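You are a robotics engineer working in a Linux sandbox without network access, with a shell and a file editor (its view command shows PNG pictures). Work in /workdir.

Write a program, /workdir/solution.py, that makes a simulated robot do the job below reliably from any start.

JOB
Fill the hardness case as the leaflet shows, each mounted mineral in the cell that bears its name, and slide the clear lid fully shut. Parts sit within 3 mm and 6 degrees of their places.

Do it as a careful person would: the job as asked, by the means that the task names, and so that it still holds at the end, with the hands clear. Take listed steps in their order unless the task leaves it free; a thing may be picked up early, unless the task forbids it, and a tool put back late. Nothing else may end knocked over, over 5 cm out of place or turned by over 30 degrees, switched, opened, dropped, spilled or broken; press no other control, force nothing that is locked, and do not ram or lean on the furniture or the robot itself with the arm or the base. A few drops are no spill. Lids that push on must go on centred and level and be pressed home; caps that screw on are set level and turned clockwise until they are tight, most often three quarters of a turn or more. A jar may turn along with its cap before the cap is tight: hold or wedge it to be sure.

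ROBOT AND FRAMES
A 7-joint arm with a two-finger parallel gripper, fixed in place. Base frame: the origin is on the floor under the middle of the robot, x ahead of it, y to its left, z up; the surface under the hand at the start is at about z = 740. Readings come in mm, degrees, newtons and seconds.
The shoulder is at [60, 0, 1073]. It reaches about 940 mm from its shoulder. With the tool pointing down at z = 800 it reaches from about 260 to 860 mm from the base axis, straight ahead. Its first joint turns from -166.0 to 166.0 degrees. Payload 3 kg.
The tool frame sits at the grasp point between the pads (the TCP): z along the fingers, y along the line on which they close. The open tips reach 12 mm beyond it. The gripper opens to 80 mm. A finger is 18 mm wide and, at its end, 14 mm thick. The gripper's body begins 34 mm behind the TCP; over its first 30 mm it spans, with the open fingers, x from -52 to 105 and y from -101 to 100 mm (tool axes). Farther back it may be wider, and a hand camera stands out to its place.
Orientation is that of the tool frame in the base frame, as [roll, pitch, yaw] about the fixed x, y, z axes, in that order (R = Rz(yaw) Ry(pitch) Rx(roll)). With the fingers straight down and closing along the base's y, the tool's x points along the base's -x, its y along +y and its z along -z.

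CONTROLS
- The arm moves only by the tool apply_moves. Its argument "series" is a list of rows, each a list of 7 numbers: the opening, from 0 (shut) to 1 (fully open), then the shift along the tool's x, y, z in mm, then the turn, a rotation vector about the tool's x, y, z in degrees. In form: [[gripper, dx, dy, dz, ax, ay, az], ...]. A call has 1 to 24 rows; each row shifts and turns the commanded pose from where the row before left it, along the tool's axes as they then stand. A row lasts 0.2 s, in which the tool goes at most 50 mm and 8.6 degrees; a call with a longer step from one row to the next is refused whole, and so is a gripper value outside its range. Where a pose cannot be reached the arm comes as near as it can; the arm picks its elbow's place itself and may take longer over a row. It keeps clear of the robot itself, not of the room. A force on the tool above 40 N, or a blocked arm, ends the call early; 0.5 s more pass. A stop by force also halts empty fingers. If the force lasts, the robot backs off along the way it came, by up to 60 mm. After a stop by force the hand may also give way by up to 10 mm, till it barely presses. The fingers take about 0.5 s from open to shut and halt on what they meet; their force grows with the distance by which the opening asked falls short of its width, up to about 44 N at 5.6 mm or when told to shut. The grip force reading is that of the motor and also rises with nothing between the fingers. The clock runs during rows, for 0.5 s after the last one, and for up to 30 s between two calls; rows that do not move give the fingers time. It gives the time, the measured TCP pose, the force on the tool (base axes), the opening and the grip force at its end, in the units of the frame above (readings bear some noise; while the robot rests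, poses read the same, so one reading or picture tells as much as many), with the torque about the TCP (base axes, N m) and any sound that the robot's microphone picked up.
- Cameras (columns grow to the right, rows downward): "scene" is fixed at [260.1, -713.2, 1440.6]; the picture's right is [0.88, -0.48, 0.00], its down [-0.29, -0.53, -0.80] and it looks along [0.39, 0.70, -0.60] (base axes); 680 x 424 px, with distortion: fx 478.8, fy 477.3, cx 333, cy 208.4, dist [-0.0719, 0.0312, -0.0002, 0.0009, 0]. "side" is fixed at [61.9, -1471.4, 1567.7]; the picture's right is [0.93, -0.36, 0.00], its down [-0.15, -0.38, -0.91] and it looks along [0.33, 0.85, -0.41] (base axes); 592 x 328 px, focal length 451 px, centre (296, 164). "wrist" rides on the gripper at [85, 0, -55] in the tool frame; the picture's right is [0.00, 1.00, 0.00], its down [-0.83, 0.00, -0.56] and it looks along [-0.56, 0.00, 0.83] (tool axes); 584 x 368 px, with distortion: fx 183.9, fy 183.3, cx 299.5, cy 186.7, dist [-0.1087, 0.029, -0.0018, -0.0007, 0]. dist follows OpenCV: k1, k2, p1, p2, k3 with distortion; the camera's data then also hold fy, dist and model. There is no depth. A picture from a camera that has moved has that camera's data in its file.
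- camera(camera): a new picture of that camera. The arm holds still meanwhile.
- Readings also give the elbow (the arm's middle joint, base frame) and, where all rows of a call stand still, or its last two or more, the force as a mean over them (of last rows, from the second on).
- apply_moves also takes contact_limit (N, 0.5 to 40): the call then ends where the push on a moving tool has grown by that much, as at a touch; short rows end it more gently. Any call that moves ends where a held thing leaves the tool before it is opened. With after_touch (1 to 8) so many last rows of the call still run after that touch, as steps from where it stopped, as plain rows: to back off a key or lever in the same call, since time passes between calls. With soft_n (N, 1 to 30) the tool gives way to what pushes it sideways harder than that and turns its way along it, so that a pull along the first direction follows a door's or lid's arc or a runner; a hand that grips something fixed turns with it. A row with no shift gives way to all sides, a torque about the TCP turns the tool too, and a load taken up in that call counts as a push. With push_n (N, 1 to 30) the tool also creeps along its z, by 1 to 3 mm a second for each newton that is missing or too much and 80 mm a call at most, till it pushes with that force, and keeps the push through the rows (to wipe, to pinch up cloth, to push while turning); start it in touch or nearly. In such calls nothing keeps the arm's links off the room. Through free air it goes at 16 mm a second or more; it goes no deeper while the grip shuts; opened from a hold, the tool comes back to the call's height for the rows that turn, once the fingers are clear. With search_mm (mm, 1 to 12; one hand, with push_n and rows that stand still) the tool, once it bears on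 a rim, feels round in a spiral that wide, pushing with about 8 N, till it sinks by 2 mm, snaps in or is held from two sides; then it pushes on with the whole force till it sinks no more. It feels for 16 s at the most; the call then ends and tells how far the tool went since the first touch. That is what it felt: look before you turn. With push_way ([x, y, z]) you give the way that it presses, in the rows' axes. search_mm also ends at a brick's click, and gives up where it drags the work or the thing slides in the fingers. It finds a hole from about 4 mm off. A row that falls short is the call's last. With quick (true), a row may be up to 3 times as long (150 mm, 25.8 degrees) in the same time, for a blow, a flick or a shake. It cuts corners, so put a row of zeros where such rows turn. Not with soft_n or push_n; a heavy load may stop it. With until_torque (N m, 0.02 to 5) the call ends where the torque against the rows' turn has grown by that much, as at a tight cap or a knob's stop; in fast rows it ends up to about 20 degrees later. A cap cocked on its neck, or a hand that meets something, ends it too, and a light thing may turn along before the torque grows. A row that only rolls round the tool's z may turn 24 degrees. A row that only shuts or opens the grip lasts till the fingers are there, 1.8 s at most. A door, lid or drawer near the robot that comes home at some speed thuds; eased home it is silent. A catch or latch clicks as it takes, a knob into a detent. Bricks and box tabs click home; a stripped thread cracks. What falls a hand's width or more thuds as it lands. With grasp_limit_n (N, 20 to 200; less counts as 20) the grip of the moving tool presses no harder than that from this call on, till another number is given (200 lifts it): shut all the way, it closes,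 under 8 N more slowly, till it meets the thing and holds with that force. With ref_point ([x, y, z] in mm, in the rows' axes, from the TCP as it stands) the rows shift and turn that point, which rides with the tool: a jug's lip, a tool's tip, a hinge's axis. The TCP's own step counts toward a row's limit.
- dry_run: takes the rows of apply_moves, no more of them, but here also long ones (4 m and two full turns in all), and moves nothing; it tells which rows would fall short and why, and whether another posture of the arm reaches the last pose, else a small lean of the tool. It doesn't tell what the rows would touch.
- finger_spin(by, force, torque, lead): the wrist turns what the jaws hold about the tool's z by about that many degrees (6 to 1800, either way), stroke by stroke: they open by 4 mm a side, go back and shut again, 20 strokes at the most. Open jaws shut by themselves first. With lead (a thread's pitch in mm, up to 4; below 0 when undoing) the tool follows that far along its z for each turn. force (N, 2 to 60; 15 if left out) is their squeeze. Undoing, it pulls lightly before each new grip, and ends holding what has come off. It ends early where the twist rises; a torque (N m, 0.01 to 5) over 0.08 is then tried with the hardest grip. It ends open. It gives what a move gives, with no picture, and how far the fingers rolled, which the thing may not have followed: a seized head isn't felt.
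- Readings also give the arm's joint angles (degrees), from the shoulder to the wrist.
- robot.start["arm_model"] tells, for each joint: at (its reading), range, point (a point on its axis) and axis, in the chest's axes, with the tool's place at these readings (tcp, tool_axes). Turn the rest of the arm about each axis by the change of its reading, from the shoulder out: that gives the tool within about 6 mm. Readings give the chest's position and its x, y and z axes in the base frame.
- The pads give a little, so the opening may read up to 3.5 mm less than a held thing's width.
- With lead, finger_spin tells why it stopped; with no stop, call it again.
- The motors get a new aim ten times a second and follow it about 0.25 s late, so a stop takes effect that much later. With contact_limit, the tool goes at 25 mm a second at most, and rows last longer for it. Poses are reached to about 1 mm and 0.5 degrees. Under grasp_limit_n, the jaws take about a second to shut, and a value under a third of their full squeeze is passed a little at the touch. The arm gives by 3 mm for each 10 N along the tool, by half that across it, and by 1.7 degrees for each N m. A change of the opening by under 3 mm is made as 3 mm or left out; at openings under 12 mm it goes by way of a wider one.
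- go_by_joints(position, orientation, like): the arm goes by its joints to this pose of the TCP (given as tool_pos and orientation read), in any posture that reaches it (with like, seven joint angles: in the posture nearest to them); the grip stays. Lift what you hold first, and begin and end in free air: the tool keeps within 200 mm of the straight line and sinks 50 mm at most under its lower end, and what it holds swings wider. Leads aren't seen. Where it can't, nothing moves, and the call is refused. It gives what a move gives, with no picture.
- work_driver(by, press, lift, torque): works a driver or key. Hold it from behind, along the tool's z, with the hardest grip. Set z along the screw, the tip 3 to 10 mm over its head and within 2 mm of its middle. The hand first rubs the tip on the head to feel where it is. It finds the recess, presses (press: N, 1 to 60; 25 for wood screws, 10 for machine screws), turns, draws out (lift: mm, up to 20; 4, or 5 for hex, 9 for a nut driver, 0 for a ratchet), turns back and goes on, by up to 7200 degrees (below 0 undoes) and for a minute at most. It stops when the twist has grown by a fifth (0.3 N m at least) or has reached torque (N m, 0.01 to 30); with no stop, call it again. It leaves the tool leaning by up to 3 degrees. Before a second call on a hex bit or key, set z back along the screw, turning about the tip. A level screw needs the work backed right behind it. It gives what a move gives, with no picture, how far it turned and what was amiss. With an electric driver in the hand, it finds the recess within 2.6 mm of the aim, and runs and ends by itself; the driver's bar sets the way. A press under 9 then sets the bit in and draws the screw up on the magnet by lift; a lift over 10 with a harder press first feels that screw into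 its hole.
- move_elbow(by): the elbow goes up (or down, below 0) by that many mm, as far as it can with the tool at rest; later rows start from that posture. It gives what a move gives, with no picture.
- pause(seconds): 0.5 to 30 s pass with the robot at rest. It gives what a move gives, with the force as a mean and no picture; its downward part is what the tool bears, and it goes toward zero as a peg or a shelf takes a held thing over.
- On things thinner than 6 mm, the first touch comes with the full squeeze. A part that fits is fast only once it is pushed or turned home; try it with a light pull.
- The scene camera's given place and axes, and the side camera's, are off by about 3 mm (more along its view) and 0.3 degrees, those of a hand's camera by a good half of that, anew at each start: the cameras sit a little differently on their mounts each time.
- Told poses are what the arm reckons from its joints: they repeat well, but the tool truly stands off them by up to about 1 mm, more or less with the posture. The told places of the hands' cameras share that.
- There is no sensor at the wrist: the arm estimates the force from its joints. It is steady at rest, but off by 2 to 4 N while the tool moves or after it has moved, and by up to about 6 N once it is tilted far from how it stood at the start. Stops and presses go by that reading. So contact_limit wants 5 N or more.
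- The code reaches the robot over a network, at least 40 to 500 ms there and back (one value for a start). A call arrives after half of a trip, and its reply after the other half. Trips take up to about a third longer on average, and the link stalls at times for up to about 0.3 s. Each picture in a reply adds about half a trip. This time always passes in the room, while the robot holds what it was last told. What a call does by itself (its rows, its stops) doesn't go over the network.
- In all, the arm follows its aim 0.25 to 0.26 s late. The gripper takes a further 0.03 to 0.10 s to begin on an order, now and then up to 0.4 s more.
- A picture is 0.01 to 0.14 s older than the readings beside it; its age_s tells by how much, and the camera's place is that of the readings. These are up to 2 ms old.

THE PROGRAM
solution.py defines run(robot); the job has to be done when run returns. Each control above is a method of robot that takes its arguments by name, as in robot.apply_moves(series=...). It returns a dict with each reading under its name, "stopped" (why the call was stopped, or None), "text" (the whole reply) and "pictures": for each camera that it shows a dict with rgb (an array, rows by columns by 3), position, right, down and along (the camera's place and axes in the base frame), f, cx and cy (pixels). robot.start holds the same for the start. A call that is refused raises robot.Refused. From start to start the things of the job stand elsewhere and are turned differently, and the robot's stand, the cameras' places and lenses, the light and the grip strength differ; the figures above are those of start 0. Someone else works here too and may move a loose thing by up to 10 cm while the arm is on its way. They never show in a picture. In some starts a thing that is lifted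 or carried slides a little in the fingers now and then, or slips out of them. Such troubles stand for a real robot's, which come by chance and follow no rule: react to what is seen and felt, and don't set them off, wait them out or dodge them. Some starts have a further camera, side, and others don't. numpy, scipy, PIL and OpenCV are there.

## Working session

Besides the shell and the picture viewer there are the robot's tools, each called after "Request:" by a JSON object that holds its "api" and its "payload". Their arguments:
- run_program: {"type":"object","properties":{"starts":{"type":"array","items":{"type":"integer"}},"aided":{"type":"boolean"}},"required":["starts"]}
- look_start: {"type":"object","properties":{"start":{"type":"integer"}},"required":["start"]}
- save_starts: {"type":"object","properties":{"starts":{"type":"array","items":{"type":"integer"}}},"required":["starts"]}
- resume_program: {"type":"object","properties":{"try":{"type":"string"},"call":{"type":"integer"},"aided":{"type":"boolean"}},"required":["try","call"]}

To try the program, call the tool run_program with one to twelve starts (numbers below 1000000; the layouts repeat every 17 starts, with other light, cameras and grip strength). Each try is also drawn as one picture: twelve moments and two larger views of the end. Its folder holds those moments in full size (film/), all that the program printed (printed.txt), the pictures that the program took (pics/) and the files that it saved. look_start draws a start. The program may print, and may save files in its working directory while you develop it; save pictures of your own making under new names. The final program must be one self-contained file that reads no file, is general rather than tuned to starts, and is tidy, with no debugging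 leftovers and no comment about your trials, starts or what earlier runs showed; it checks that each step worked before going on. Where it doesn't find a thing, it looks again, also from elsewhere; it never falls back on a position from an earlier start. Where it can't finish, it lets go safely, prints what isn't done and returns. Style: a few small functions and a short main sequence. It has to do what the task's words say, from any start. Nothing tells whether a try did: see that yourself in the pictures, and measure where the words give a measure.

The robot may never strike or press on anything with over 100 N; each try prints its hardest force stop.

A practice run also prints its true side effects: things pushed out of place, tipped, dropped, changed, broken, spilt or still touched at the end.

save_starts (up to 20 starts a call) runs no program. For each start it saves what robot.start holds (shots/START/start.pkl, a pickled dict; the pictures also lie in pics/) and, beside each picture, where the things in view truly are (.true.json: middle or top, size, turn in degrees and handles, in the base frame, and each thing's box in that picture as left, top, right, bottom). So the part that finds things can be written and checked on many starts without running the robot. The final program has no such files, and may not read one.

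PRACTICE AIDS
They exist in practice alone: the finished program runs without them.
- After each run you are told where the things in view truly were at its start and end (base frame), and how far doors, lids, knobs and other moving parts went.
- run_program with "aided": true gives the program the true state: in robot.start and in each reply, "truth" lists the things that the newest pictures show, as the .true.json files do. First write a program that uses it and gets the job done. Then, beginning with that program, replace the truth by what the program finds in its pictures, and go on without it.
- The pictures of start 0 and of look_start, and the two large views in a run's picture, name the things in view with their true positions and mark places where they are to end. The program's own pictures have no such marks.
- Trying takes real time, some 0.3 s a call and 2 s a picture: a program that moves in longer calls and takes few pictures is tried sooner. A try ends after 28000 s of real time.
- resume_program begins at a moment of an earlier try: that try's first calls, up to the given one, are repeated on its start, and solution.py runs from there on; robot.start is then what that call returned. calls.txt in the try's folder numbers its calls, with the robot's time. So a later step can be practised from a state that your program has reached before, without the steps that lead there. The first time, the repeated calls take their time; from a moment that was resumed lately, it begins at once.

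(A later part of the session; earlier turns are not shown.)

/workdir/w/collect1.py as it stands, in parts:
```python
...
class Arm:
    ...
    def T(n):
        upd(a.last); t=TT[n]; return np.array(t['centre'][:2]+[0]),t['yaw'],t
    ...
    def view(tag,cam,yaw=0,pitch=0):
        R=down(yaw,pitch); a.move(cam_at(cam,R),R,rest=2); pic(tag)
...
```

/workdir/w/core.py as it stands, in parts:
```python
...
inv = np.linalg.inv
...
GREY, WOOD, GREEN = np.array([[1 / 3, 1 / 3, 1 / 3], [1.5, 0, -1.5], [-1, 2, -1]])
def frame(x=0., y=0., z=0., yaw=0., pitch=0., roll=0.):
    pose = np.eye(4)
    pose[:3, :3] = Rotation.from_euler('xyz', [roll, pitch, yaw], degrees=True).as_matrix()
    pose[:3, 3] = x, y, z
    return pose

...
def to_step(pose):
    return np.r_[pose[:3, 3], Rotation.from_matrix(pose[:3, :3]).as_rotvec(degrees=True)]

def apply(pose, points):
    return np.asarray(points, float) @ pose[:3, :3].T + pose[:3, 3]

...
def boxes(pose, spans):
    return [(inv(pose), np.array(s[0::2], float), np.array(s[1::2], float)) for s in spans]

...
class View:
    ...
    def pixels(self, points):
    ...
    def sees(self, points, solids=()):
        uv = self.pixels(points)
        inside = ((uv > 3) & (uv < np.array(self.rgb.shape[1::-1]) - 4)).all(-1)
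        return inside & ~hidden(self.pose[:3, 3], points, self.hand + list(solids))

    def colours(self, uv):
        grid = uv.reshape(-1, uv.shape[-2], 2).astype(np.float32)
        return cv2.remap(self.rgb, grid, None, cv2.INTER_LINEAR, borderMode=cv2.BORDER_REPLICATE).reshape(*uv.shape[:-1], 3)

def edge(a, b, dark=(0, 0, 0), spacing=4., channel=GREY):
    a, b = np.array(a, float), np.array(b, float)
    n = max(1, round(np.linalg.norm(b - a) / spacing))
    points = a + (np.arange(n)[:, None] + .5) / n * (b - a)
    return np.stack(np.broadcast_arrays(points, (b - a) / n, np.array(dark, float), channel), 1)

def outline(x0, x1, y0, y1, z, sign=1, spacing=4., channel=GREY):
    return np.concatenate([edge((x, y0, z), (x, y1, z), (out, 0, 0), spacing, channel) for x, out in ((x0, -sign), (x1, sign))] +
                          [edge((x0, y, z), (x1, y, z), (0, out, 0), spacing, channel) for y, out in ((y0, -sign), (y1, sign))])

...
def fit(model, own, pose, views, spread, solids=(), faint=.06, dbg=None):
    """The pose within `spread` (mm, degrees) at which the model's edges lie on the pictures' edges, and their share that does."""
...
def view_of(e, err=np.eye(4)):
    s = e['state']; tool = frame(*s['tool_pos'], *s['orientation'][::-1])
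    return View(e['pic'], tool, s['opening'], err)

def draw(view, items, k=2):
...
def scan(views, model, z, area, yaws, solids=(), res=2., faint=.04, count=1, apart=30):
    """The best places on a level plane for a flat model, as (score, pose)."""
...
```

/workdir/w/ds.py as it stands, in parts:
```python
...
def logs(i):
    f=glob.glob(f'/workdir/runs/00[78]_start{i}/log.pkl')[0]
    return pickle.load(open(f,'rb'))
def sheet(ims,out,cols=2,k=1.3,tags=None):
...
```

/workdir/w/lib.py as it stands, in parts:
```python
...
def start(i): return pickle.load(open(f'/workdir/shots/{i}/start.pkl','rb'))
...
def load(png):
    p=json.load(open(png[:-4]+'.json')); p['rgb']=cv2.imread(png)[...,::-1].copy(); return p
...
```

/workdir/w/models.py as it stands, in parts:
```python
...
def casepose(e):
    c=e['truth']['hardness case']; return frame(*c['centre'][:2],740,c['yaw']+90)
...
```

View /workdir/w/a.png

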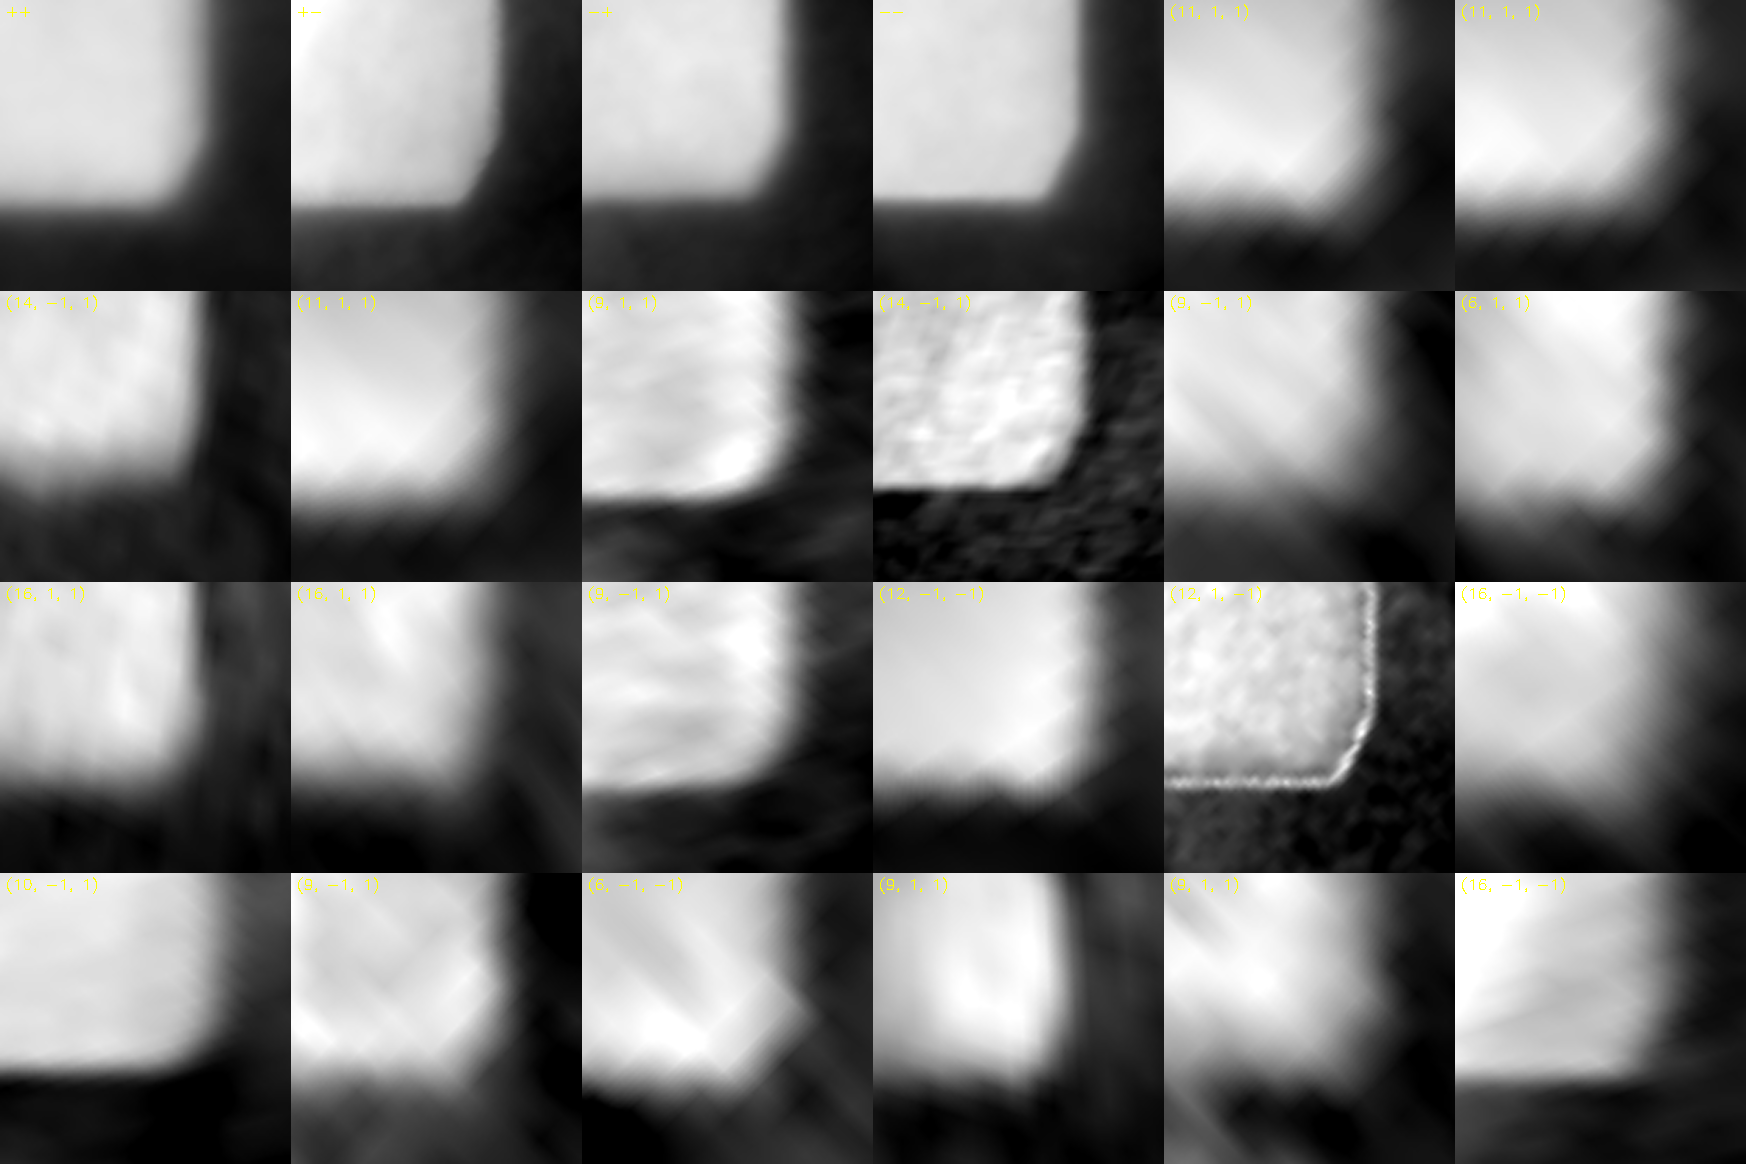

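```bash
cd /workdir/w; cat >> models.py <<'E'
def chamfer_vote(view,lid,sx,sy,solids=()):
    g=np.arange(-15,5,.25); X,Y=np.meshgrid(g,g,indexing='ij')
    W=apply(lid,np.stack([sx*(103.75+X),sy*(103.75+Y),X*0],-1))
    if not view.sees(W[::10,::10],solids).all(): return 0,0
    uv=view.pixels(W); scale=np.abs(np.linalg.det([uv[-1,40]-uv[0,40],uv[40,-1]-uv[40,0]]))**.5/20
    shape=cv2.GaussianBlur(((X<0)&(Y<0)&(X/6.6+Y/3.3<-1))*1.,(0,0),4*max(.5,1.2/scale))
    mean=(shape+shape.T)/2; dx,dy=np.gradient(mean)
    A=np.stack([mean,(shape-shape.T)/2,X*0+1,X,Y,dx,dy,np.gradient(dx)[0],np.gradient(dy)[1]],-1).reshape(-1,9)
    c=view.colours(uv).reshape(-1,3)@np.array([GREY,GREEN/2]).T
    k,res=np.linalg.lstsq(A,c,rcond=None)[:2]
    w=k[0]/res*len(A)/np.linalg.inv(A.T@A)[1,1]*(scale*.25)**2/8
    return w@k[1],w@k[0]
E
cat > t15.py <<'E'
from models import *; from ds import *
F=pickle.load(open('lidfits.pkl','rb'))
for i,vs,P,sol in F:
    r=np.array([chamfer_vote(v,P,sx,sy,sol) for v in vs for sx in(-1,1) for sy in(-1,1)]); r=r[np.argsort(-r[:,1])]
    print(i,len(vs),'t %.2f z %.1f'%(r[:,0].sum()/r[:,1].sum(),r[:,0].sum()/r[:,1].sum()**.5),' '.join('%.1f(%.1f)'%(a/b,b**.5) for a,b in r[:8]))
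E
python t15.py
```

```text
0 4 t 0.82 z 4.5 1.1(3.0) 1.1(2.9) 0.7(2.3) 0.3(1.6) -0.1(1.4) 0.4(1.2) 1.0(1.1) 1.5(0.6)
1 4 t 1.08 z 3.2 0.6(1.6) 1.7(1.5) 1.0(1.4) 1.4(0.8) 1.1(0.7) -1.7(0.6) 1.4(0.4) 2.7(0.4)
2 4 t 1.66 z 2.7 1.0(0.9) 2.5(0.8) 1.6(0.6) -2.4(0.5) 1.5(0.4) 5.8(0.4) 3.6(0.2) 5.1(0.2)
3 4 t 0.68 z 2.6 0.7(3.1) -0.9(1.3) 1.1(1.0) 1.6(1.0) 1.9(0.7) 1.5(0.4) 2.3(0.3) 8.8(0.3)
4 4 t 0.44 z 1.0 0.3(1.2) 1.7(1.2) 0.2(1.0) -0.2(0.8) -1.9(0.6) -1.2(0.4) 0.4(0.4) 0.7(0.3)
5 4 t 0.65 z 1.2 0.9(1.2) -1.9(0.7) 2.4(0.7) -0.7(0.6) -0.0(0.6) 2.9(0.4) 3.0(0.3) 5.3(0.3)
6 8 t 1.02 z 7.7 1.2(4.1) 0.6(2.8) 0.9(2.8) 0.7(2.5) 1.7(2.0) 0.8(2.0) 1.0(1.5) 0.8(1.4)
7 8 t 0.61 z 2.9 -0.1(2.2) 1.2(2.0) 0.4(1.8) 1.4(1.6) 0.9(1.4) -1.0(1.1) 2.8(1.1) -0.4(1.1)
8 8 t 0.71 z 4.7 0.5(2.5) 0.4(2.4) 1.3(2.2) 0.5(2.0) 1.0(1.9) 0.9(1.8) 0.6(1.7) 1.4(1.6)
9 8 t 0.86 z 7.8 0.9(4.5) 0.5(3.4) 1.3(3.2) 0.9(2.9) 1.0(2.5) 1.4(2.2) 0.7(2.1) 0.3(1.5)
10 8 t 0.88 z 12.1 0.9(7.7) 1.0(7.5) 0.9(6.6) 0.5(3.4) 1.3(2.3) 1.2(2.2) 1.0(1.7) 0.0(1.5)
11 8 t 1.13 z 12.4 1.5(5.2) 1.2(5.0) 1.3(4.7) 1.0(3.7) 0.2(3.3) 0.7(1.7) 1.8(1.5) 1.2(1.4)
12 8 t 0.74 z 6.1 0.7(4.2) 0.6(3.6) 0.9(3.5) 1.0(2.6) 0.1(2.0) 0.6(2.0) -0.4(1.4) 0.6(1.3)
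13 8 t 1.21 z 5.0 1.9(2.6) 0.9(1.6) -0.1(1.4) 0.6(1.2) 2.4(1.0) -2.4(0.8) 0.3(0.8) 2.6(0.6)
14 8 t 0.77 z 10.5 0.9(8.2) 0.4(6.0) 1.1(5.5) 0.5(4.8) 0.3(2.8) 1.2(2.6) -0.0(1.8) 0.2(1.5)
15 8 t 0.54 z 2.7 0.8(3.0) 0.2(1.9) 0.8(1.7) -0.3(1.4) 1.6(1.1) 0.1(1.0) -0.3(0.9) -0.3(0.9)
16 8 t 0.81 z 7.3 0.9(4.7) 1.1(4.3) 0.5(3.4) -0.1(2.2) -0.2(2.1) 1.1(1.9) -0.2(1.6) 1.6(1.5)
```

```bash
cd /workdir/w; cat > t16.py <<'E'
from models import *; from ds import *; from lib import start
np.set_printoptions(suppress=True,linewidth=200)
s=start(0); print(s['arm_model']); 
for i in range(17):
    s=start(i); t=logs(i)[1]['truth']; lf=t['hardness case leaflet']; b=t['mineral board']; c=t['hardness case']; lb=t['lid board']
    print(i,s['chest position'],s['tool_pos'],'leaf',lf['centre'][:2],lf['yaw'],'board',b['centre'][:2],b['yaw'],'case',c['centre'][:2],c['yaw'],'gap',lf['centre'][0]-96-b['centre'][0]-130,lf['centre'][0]-96-c['centre'][0]-109,'lidb',lb['centre'][:2],'lid',t['sliding lid']['centre'][:2])
E
python t16.py
```

```text
{'at': [51.06, -18.21, 0.22, 136.24, 0.06, 62.08, 51.17], 'range': [[-164.0, 164.0], [-99.0, 99.0], [-164.0, 164.0], [6.0, 174.0], [-164.0, 164.0], [-33.0, 179.0], [-209.0, 119.0]], 'point': [[60.0, 0.0, 0.0], [60.0, 0.0, 0.0], [-2.1, -76.8, 300.2], [46.9, -15.7, 326.0], [283.3, 278.9, 218.3], [283.3, 278.9, 218.3], [338.3, 347.4, 111.2]], 'axis': [[0.0, 0.0, 1.0], [-0.7778, 0.6285, 0.0], [-0.1964, -0.2431, 0.9499], [-0.7802, 0.6256, -0.0012], [0.5527, 0.6883, -0.4699], [-0.7799, 0.6259, -0.0003], [-0.0009, -0.0017, -1.0]], 'slides': [False, False, False, False, False, False, False], 'tcp': [338.2, 347.2, 11.2], 'tool_axes': [[-1.0, -0.0014, 0.0009], [-0.0014, 1.0, -0.0017], [-0.0009, -0.0017, -1.0]]}
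0 [0.0, -0.0, 1073.0] [338.1, 347.1, 1084.3] leaf [955.0, -29.0] -85.0 board [680.0, 230.0] -90.0 case [680.0, -22.0] -91.0 gap 49.0 70.0 lidb [645.0, -287.0] lid [653.0, -316.0]
1 [-0.1, 0.0, 1073.1] [410.6, 6.1, 1087.5] leaf [909.0, 148.0] -86.0 board [630.0, 280.0] -90.0 case [562.0, 19.0] -95.0 gap 53.0 142.0 lidb [594.0, -297.0] lid [502.0, -333.0]Traceback (most recent call last):
  File "/workdir/w/t16.py", line 5, in <module>
    s=start(i); t=logs(i)[1]['truth']; lf=t['hardness case leaflet']; b=t['mineral board']; c=t['hardness case']; lb=t['lid board']
                                          ~^^^^^^^^^^^^^^^^^^^^^^^^^
KeyError: 'hardness case leaflet'
```

```bash
cd /workdir/w; sed -i "s/t=logs(i)\[1\]\['truth'\]/t={**logs(i)[-1]['truth'],**logs(i)[1]['truth']}/; s/lf=t\['hardness case leaflet'\]/lf=t.get('hardness case leaflet',{'centre':[0,0],'yaw':0})/; s/^s=start(0).*//" t16.py; python t16.py
```

```text
0 [0.0, -0.0, 1073.0] [338.1, 347.1, 1084.3] leaf [955.0, -29.0] -85.0 board [680.0, 230.0] -90.0 case [680.0, -22.0] -91.0 gap 49.0 70.0 lidb [645.0, -287.0] lid [653.0, -316.0]
1 [-0.1, 0.0, 1073.1] [410.6, 6.1, 1087.5] leaf [909.0, 148.0] -86.0 board [630.0, 280.0] -90.0 case [562.0, 19.0] -95.0 gap 53.0 142.0 lidb [594.0, -297.0] lid [502.0, -333.0]
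2 [0.1, 0.2, 1073.1] [536.9, -29.8, 1098.7] leaf [1031.0, -44.0] -89.0 board [730.0, 230.0] -90.0 case [751.0, -28.0] -88.0 gap 75.0 75.0 lidb [717.0, -312.0] lid [713.0, -408.0]
3 [0.0, 0.1, 1073.0] [419.4, -243.6, 1020.4] leaf [894.0, 14.0] -92.0 board [630.0, 280.0] -90.0 case [629.0, 17.0] -90.0 gap 38.0 60.0 lidb [607.0, -267.0] lid [551.0, -285.0]
4 [0.1, 0.2, 1072.9] [392.4, 119.1, 1091.6] leaf [874.0, 130.0] -90.0 board [630.0, 280.0] -90.0 case [614.0, 6.0] -89.0 gap 18.0 55.0 lidb [624.0, -271.0] lid [581.0, -335.0]
5 [0.1, -0.0, 1073.1] [407.9, 208.2, 1028.4] leaf [963.0, -61.0] -84.0 board [680.0, 230.0] -90.0 case [667.0, -37.0] -91.0 gap 57.0 91.0 lidb [678.0, -322.0] lid [662.0, -378.0]
6 [-0.0, 0.0, 1072.9] [361.0, -246.5, 1091.7] leaf [957.0, -81.0] -88.0 board [680.0, 280.0] -90.0 case [710.0, 19.0] -94.0 gap 51.0 42.0 lidb [651.0, -292.0] lid [565.0, -310.0]
7 [0.0, -0.2, 1073.2] [466.6, -42.3, 1040.1] leaf [919.0, -72.0] -89.0 board [644.0, 167.0] -90.0 case [559.0, -80.0] -84.0 gap 49.0 155.0 lidb [624.0, -389.0] lid [695.0, -448.0]
8 [0.0, -0.1, 1072.8] [379.7, 301.5, 1061.5] leaf [923.0, -137.0] -90.0 board [630.0, 180.0] -90.0 case [648.0, -80.0] -92.0 gap 67.0 70.0 lidb [625.0, -372.0] lid [572.0, -406.0]
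9 [-0.0, -0.2, 1073.0] [372.1, -200.6, 1082.8] leaf [978.0, 43.0] -88.0 board [680.0, 280.0] -90.0 case [661.0, 15.0] -86.0 gap 72.0 112.0 lidb [693.0, -250.0] lid [643.0, -304.0]
10 [0.0, 0.0, 1073.1] [535.0, 90.3, 994.4] leaf [960.0, -86.0] -95.0 board [679.0, 177.0] -91.0 case [673.0, -87.0] -88.0 gap 55.0 82.0 lidb [690.0, -390.0] lid [670.0, -428.0]
11 [0.1, -0.0, 1072.9] [385.1, -295.2, 1064.3] leaf [902.0, -133.0] -88.0 board [630.0, 130.0] -90.0 case [646.0, -135.0] -92.0 gap 46.0 51.0 lidb [623.0, -400.0] lid [595.0, -438.0]
12 [0.1, 0.0, 1072.9] [409.7, 146.2, 996.0] leaf [904.0, -97.0] -92.0 board [630.0, 230.0] -90.0 case [655.0, -39.0] -95.0 gap 48.0 44.0 lidb [628.0, -324.0] lid [579.0, -410.0]
13 [0.0, -0.1, 1072.9] [433.4, -94.3, 1095.1] leaf [962.0, 26.0] -96.0 board [680.0, 230.0] -90.0 case [700.0, -37.0] -83.0 gap 56.0 57.0 lidb [675.0, -312.0] lid [631.0, -382.0]
14 [-0.0, 0.0, 1073.0] [342.0, -292.4, 1024.6] leaf [953.0, -145.0] -88.0 board [680.0, 180.0] -90.0 case [694.0, -78.0] -86.0 gap 47.0 54.0 lidb [662.0, -376.0] lid [638.0, -462.0]
15 [0.0, -0.0, 1072.9] [394.8, 396.9, 1029.2] leaf [955.0, 73.0] -97.0 board [680.0, 280.0] -90.0 case [669.0, 14.0] -87.0 gap 49.0 81.0 lidb [678.0, -268.0] lid [632.0, -354.0]
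16 [0.2, 0.1, 1073.1] [404.0, -261.1, 1072.3] leaf [914.0, -81.0] -85.0 board [630.0, 230.0] -90.0 case [660.0, -29.0] -92.0 gap 58.0 49.0 lidb [630.0, -300.0] lid [588.0, -387.0]
```

```bash
cd /workdir/w; cat > t17.py <<'E'
from models import *; from ds import *; import time
ERR=pickle.load(open('err.pkl','rb'))
np.set_printoptions(suppress=True,linewidth=200)
FOOT=edge((0,-210,1),(0,210,1),(-1,0,0))
BOARD=np.concatenate([outline(-130,130,-125,125,12,1,4,WOOD),outline(-125,125,-120,120,12,-1,4,WOOD)])
ims=[]
for i in range(17):
    L=logs(i); es=[e for e in L if e['tag'] in('over','min0','min1','case2','case3','case0','case1')]; vs=[view_of(e,ERR[i]) for e in es]; T=casepose(es[1])
    t={**L[-1]['truth'],**L[1]['truth']}; lf=t.get('hardness case leaflet',{'centre':[0,0],'yaw':0}); F=frame(*lf['centre'][:2],740,lf['yaw']+90)
    sol=boxes(T,[(-112,112,-112,112,0,64)]); t0=time.time()
    c=scan(vs,FOOT,740,(T[0,3]+110,T[0,3]+330,-500,500),np.arange(-15,15.1,1.5),sol,res=3,count=2)
    print(i,[(round(float(s),2),np.round(to_step(inv(F)@P)[[0,1,5]]).tolist()) for s,P in c],round(time.time()-t0,1),end=' ')
    mv=[v for v,e in zip(vs,es) if e['tag'][:3] in('ove','min')]
    b=scan(mv,BOARD,740,(400,950,-50,600),np.arange(-20,21,2),sol,count=2); tb=es[-1]['truth']['mineral board']; B=frame(*tb['centre'][:2],740,tb['yaw']+90)
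    P,s=fit(BOARD,[],b[0][1],mv,[3,3,.1,.1,.1,2],sol)
    print('board',[(round(float(s),2),np.round(to_step(inv(B)@P)[[0,1,5]]).tolist()) for s,P in b],np.round(to_step(inv(B)@P)[[0,1,5]],1),round(s,2))
    if i in(1,4):
        th=np.radians(34); sheetm=np.concatenate([edge((0,y,0),(320*np.sin(th),y,320*np.cos(th)),spacing=10) for y in(-210,210)]+[FOOT])
        ims+=[draw(v,[(sheetm,[],c[0][1],sol),(BOARD,[],P,sol)],1.5) for v in(vs[0],vs[2],vs[5])]
sheet(ims,'a.png',2,1)
E
python t17.py
```

```text
0 [(0.79, [-94.0, -4.0, -0.0]), (0.74, [-94.0, 26.0, -0.0])] 0.1 board [(0.64, [-2.0, 0.0, 0.0]), (0.34, [-34.0, 0.0, 0.0])] [-0.8  1.   0.3] 0.71
1 [(0.76, [-93.0, -2.0, 0.0]), (0.72, [-94.0, 28.0, 0.0])] 0.1 board [(0.68, [-2.0, 2.0, 0.0]), (0.33, [-36.0, 2.0, 0.0])] [-1.4  1.2  0. ] 0.74
2 [(0.68, [-89.0, -10.0, -1.0]), (0.66, [-92.0, 26.0, 1.0])] 0.1 board [(0.7, [0.0, 0.0, 0.0]), (0.34, [-34.0, 0.0, 0.0])] [-0.3  1.   0.1] 0.76
3 [(0.76, [-95.0, -7.0, 0.0]), (0.72, [-93.0, 23.0, 0.0])] 0.1 board [(0.67, [-2.0, 2.0, 0.0]), (0.34, [36.0, 2.0, 0.0])] [-1.2  1.6 -0.1] 0.75
4 [(0.79, [-93.0, 0.0, 0.0]), (0.74, [-93.0, 33.0, 0.0])] 0.1 board [(0.68, [0.0, -2.0, 0.0]), (0.33, [-34.0, -2.0, 0.0])] [-0.6 -0.7  0.1] 0.75
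5 [(0.79, [-94.0, -0.0, -0.0]), (0.75, [-94.0, -30.0, -0.0])] 0.1 board [(0.66, [0.0, 0.0, 0.0]), (0.33, [-34.0, 0.0, 0.0])] [-0.3  0.7  0.3] 0.74
6 [(0.39, [-92.0, -8.0, -0.0]), (0.36, [-94.0, -62.0, 1.0])] 0.1 board [(0.71, [0.0, 0.0, 0.0]), (0.35, [32.0, 0.0, 0.0])] [0.1 0.4 0. ] 0.75
7 [(0.76, [-91.0, -12.0, 1.0]), (0.7, [-92.0, -45.0, 1.0])] 0.1 board [(0.66, [0.0, 1.0, 0.0]), (0.32, [-36.0, 1.0, 0.0])] [ 1.   0.2 -0. ] 0.75
8 [(0.79, [-93.0, -3.0, 0.0]), (0.74, [-93.0, -36.0, 0.0])] 0.1 board [(0.73, [0.0, 0.0, 0.0]), (0.36, [-32.0, 0.0, 0.0])] [-0.3  0.4  0.1] 0.77
9 [(0.76, [-90.0, -6.0, -0.0]), (0.72, [-92.0, 24.0, -0.0])] 0.1 board [(0.68, [0.0, 0.0, 0.0]), (0.33, [34.0, 0.0, 0.0])] [0.2 0.3 0.1] 0.73
10 [(0.61, [-92.0, -14.0, 0.0]), (0.59, [-92.0, 22.0, 0.0])] 0.1 board [(0.57, [1.0, -3.0, -1.0]), (0.3, [-29.0, -2.0, -1.0])] [ 0.5 -1.6 -0.3] 0.71
11 [(0.54, [-92.0, -4.0, -0.0]), (0.46, [-90.0, -34.0, 1.0])] 0.1 board [(0.76, [0.0, 0.0, 0.0]), (0.36, [36.0, 0.0, 0.0])] [0.5 0.3 0. ] 0.78
12 [(0.48, [-85.0, -13.0, -3.0]), (0.43, [-86.0, -49.0, -3.0])] 0.1 board [(0.74, [0.0, 0.0, 0.0]), (0.35, [36.0, 0.0, 0.0])] [0.5 0.2 0.2] 0.76
13 [(0.45, [-92.0, -5.0, 0.0]), (0.44, [-168.0, 232.0, 6.0])] 0.1 board [(0.72, [0.0, 0.0, 0.0]), (0.35, [32.0, 0.0, 0.0])] [ 0.3  0.2 -0.1] 0.77
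14 [(0.46, [-87.0, -16.0, -2.0]), (0.42, [-88.0, -52.0, -2.0])] 0.1 board [(0.7, [0.0, 0.0, 0.0]), (0.33, [-32.0, 0.0, 0.0])] [-0.  -0.5 -0.2] 0.75
15 [(0.72, [-91.0, 13.0, -0.0]), (0.69, [-91.0, -17.0, -0.0])] 0.1 board [(0.67, [0.0, 0.0, 0.0]), (0.34, [-32.0, 0.0, 0.0])] [-0.7  0.   0.2] 0.75
16 [(0.51, [-88.0, -3.0, -3.0]), (0.47, [-87.0, -34.0, -2.0])] 0.1 board [(0.7, [0.0, 0.0, 0.0]), (0.35, [34.0, 0.0, 0.0])] [-0.3  0.1 -0.1] 0.76
```

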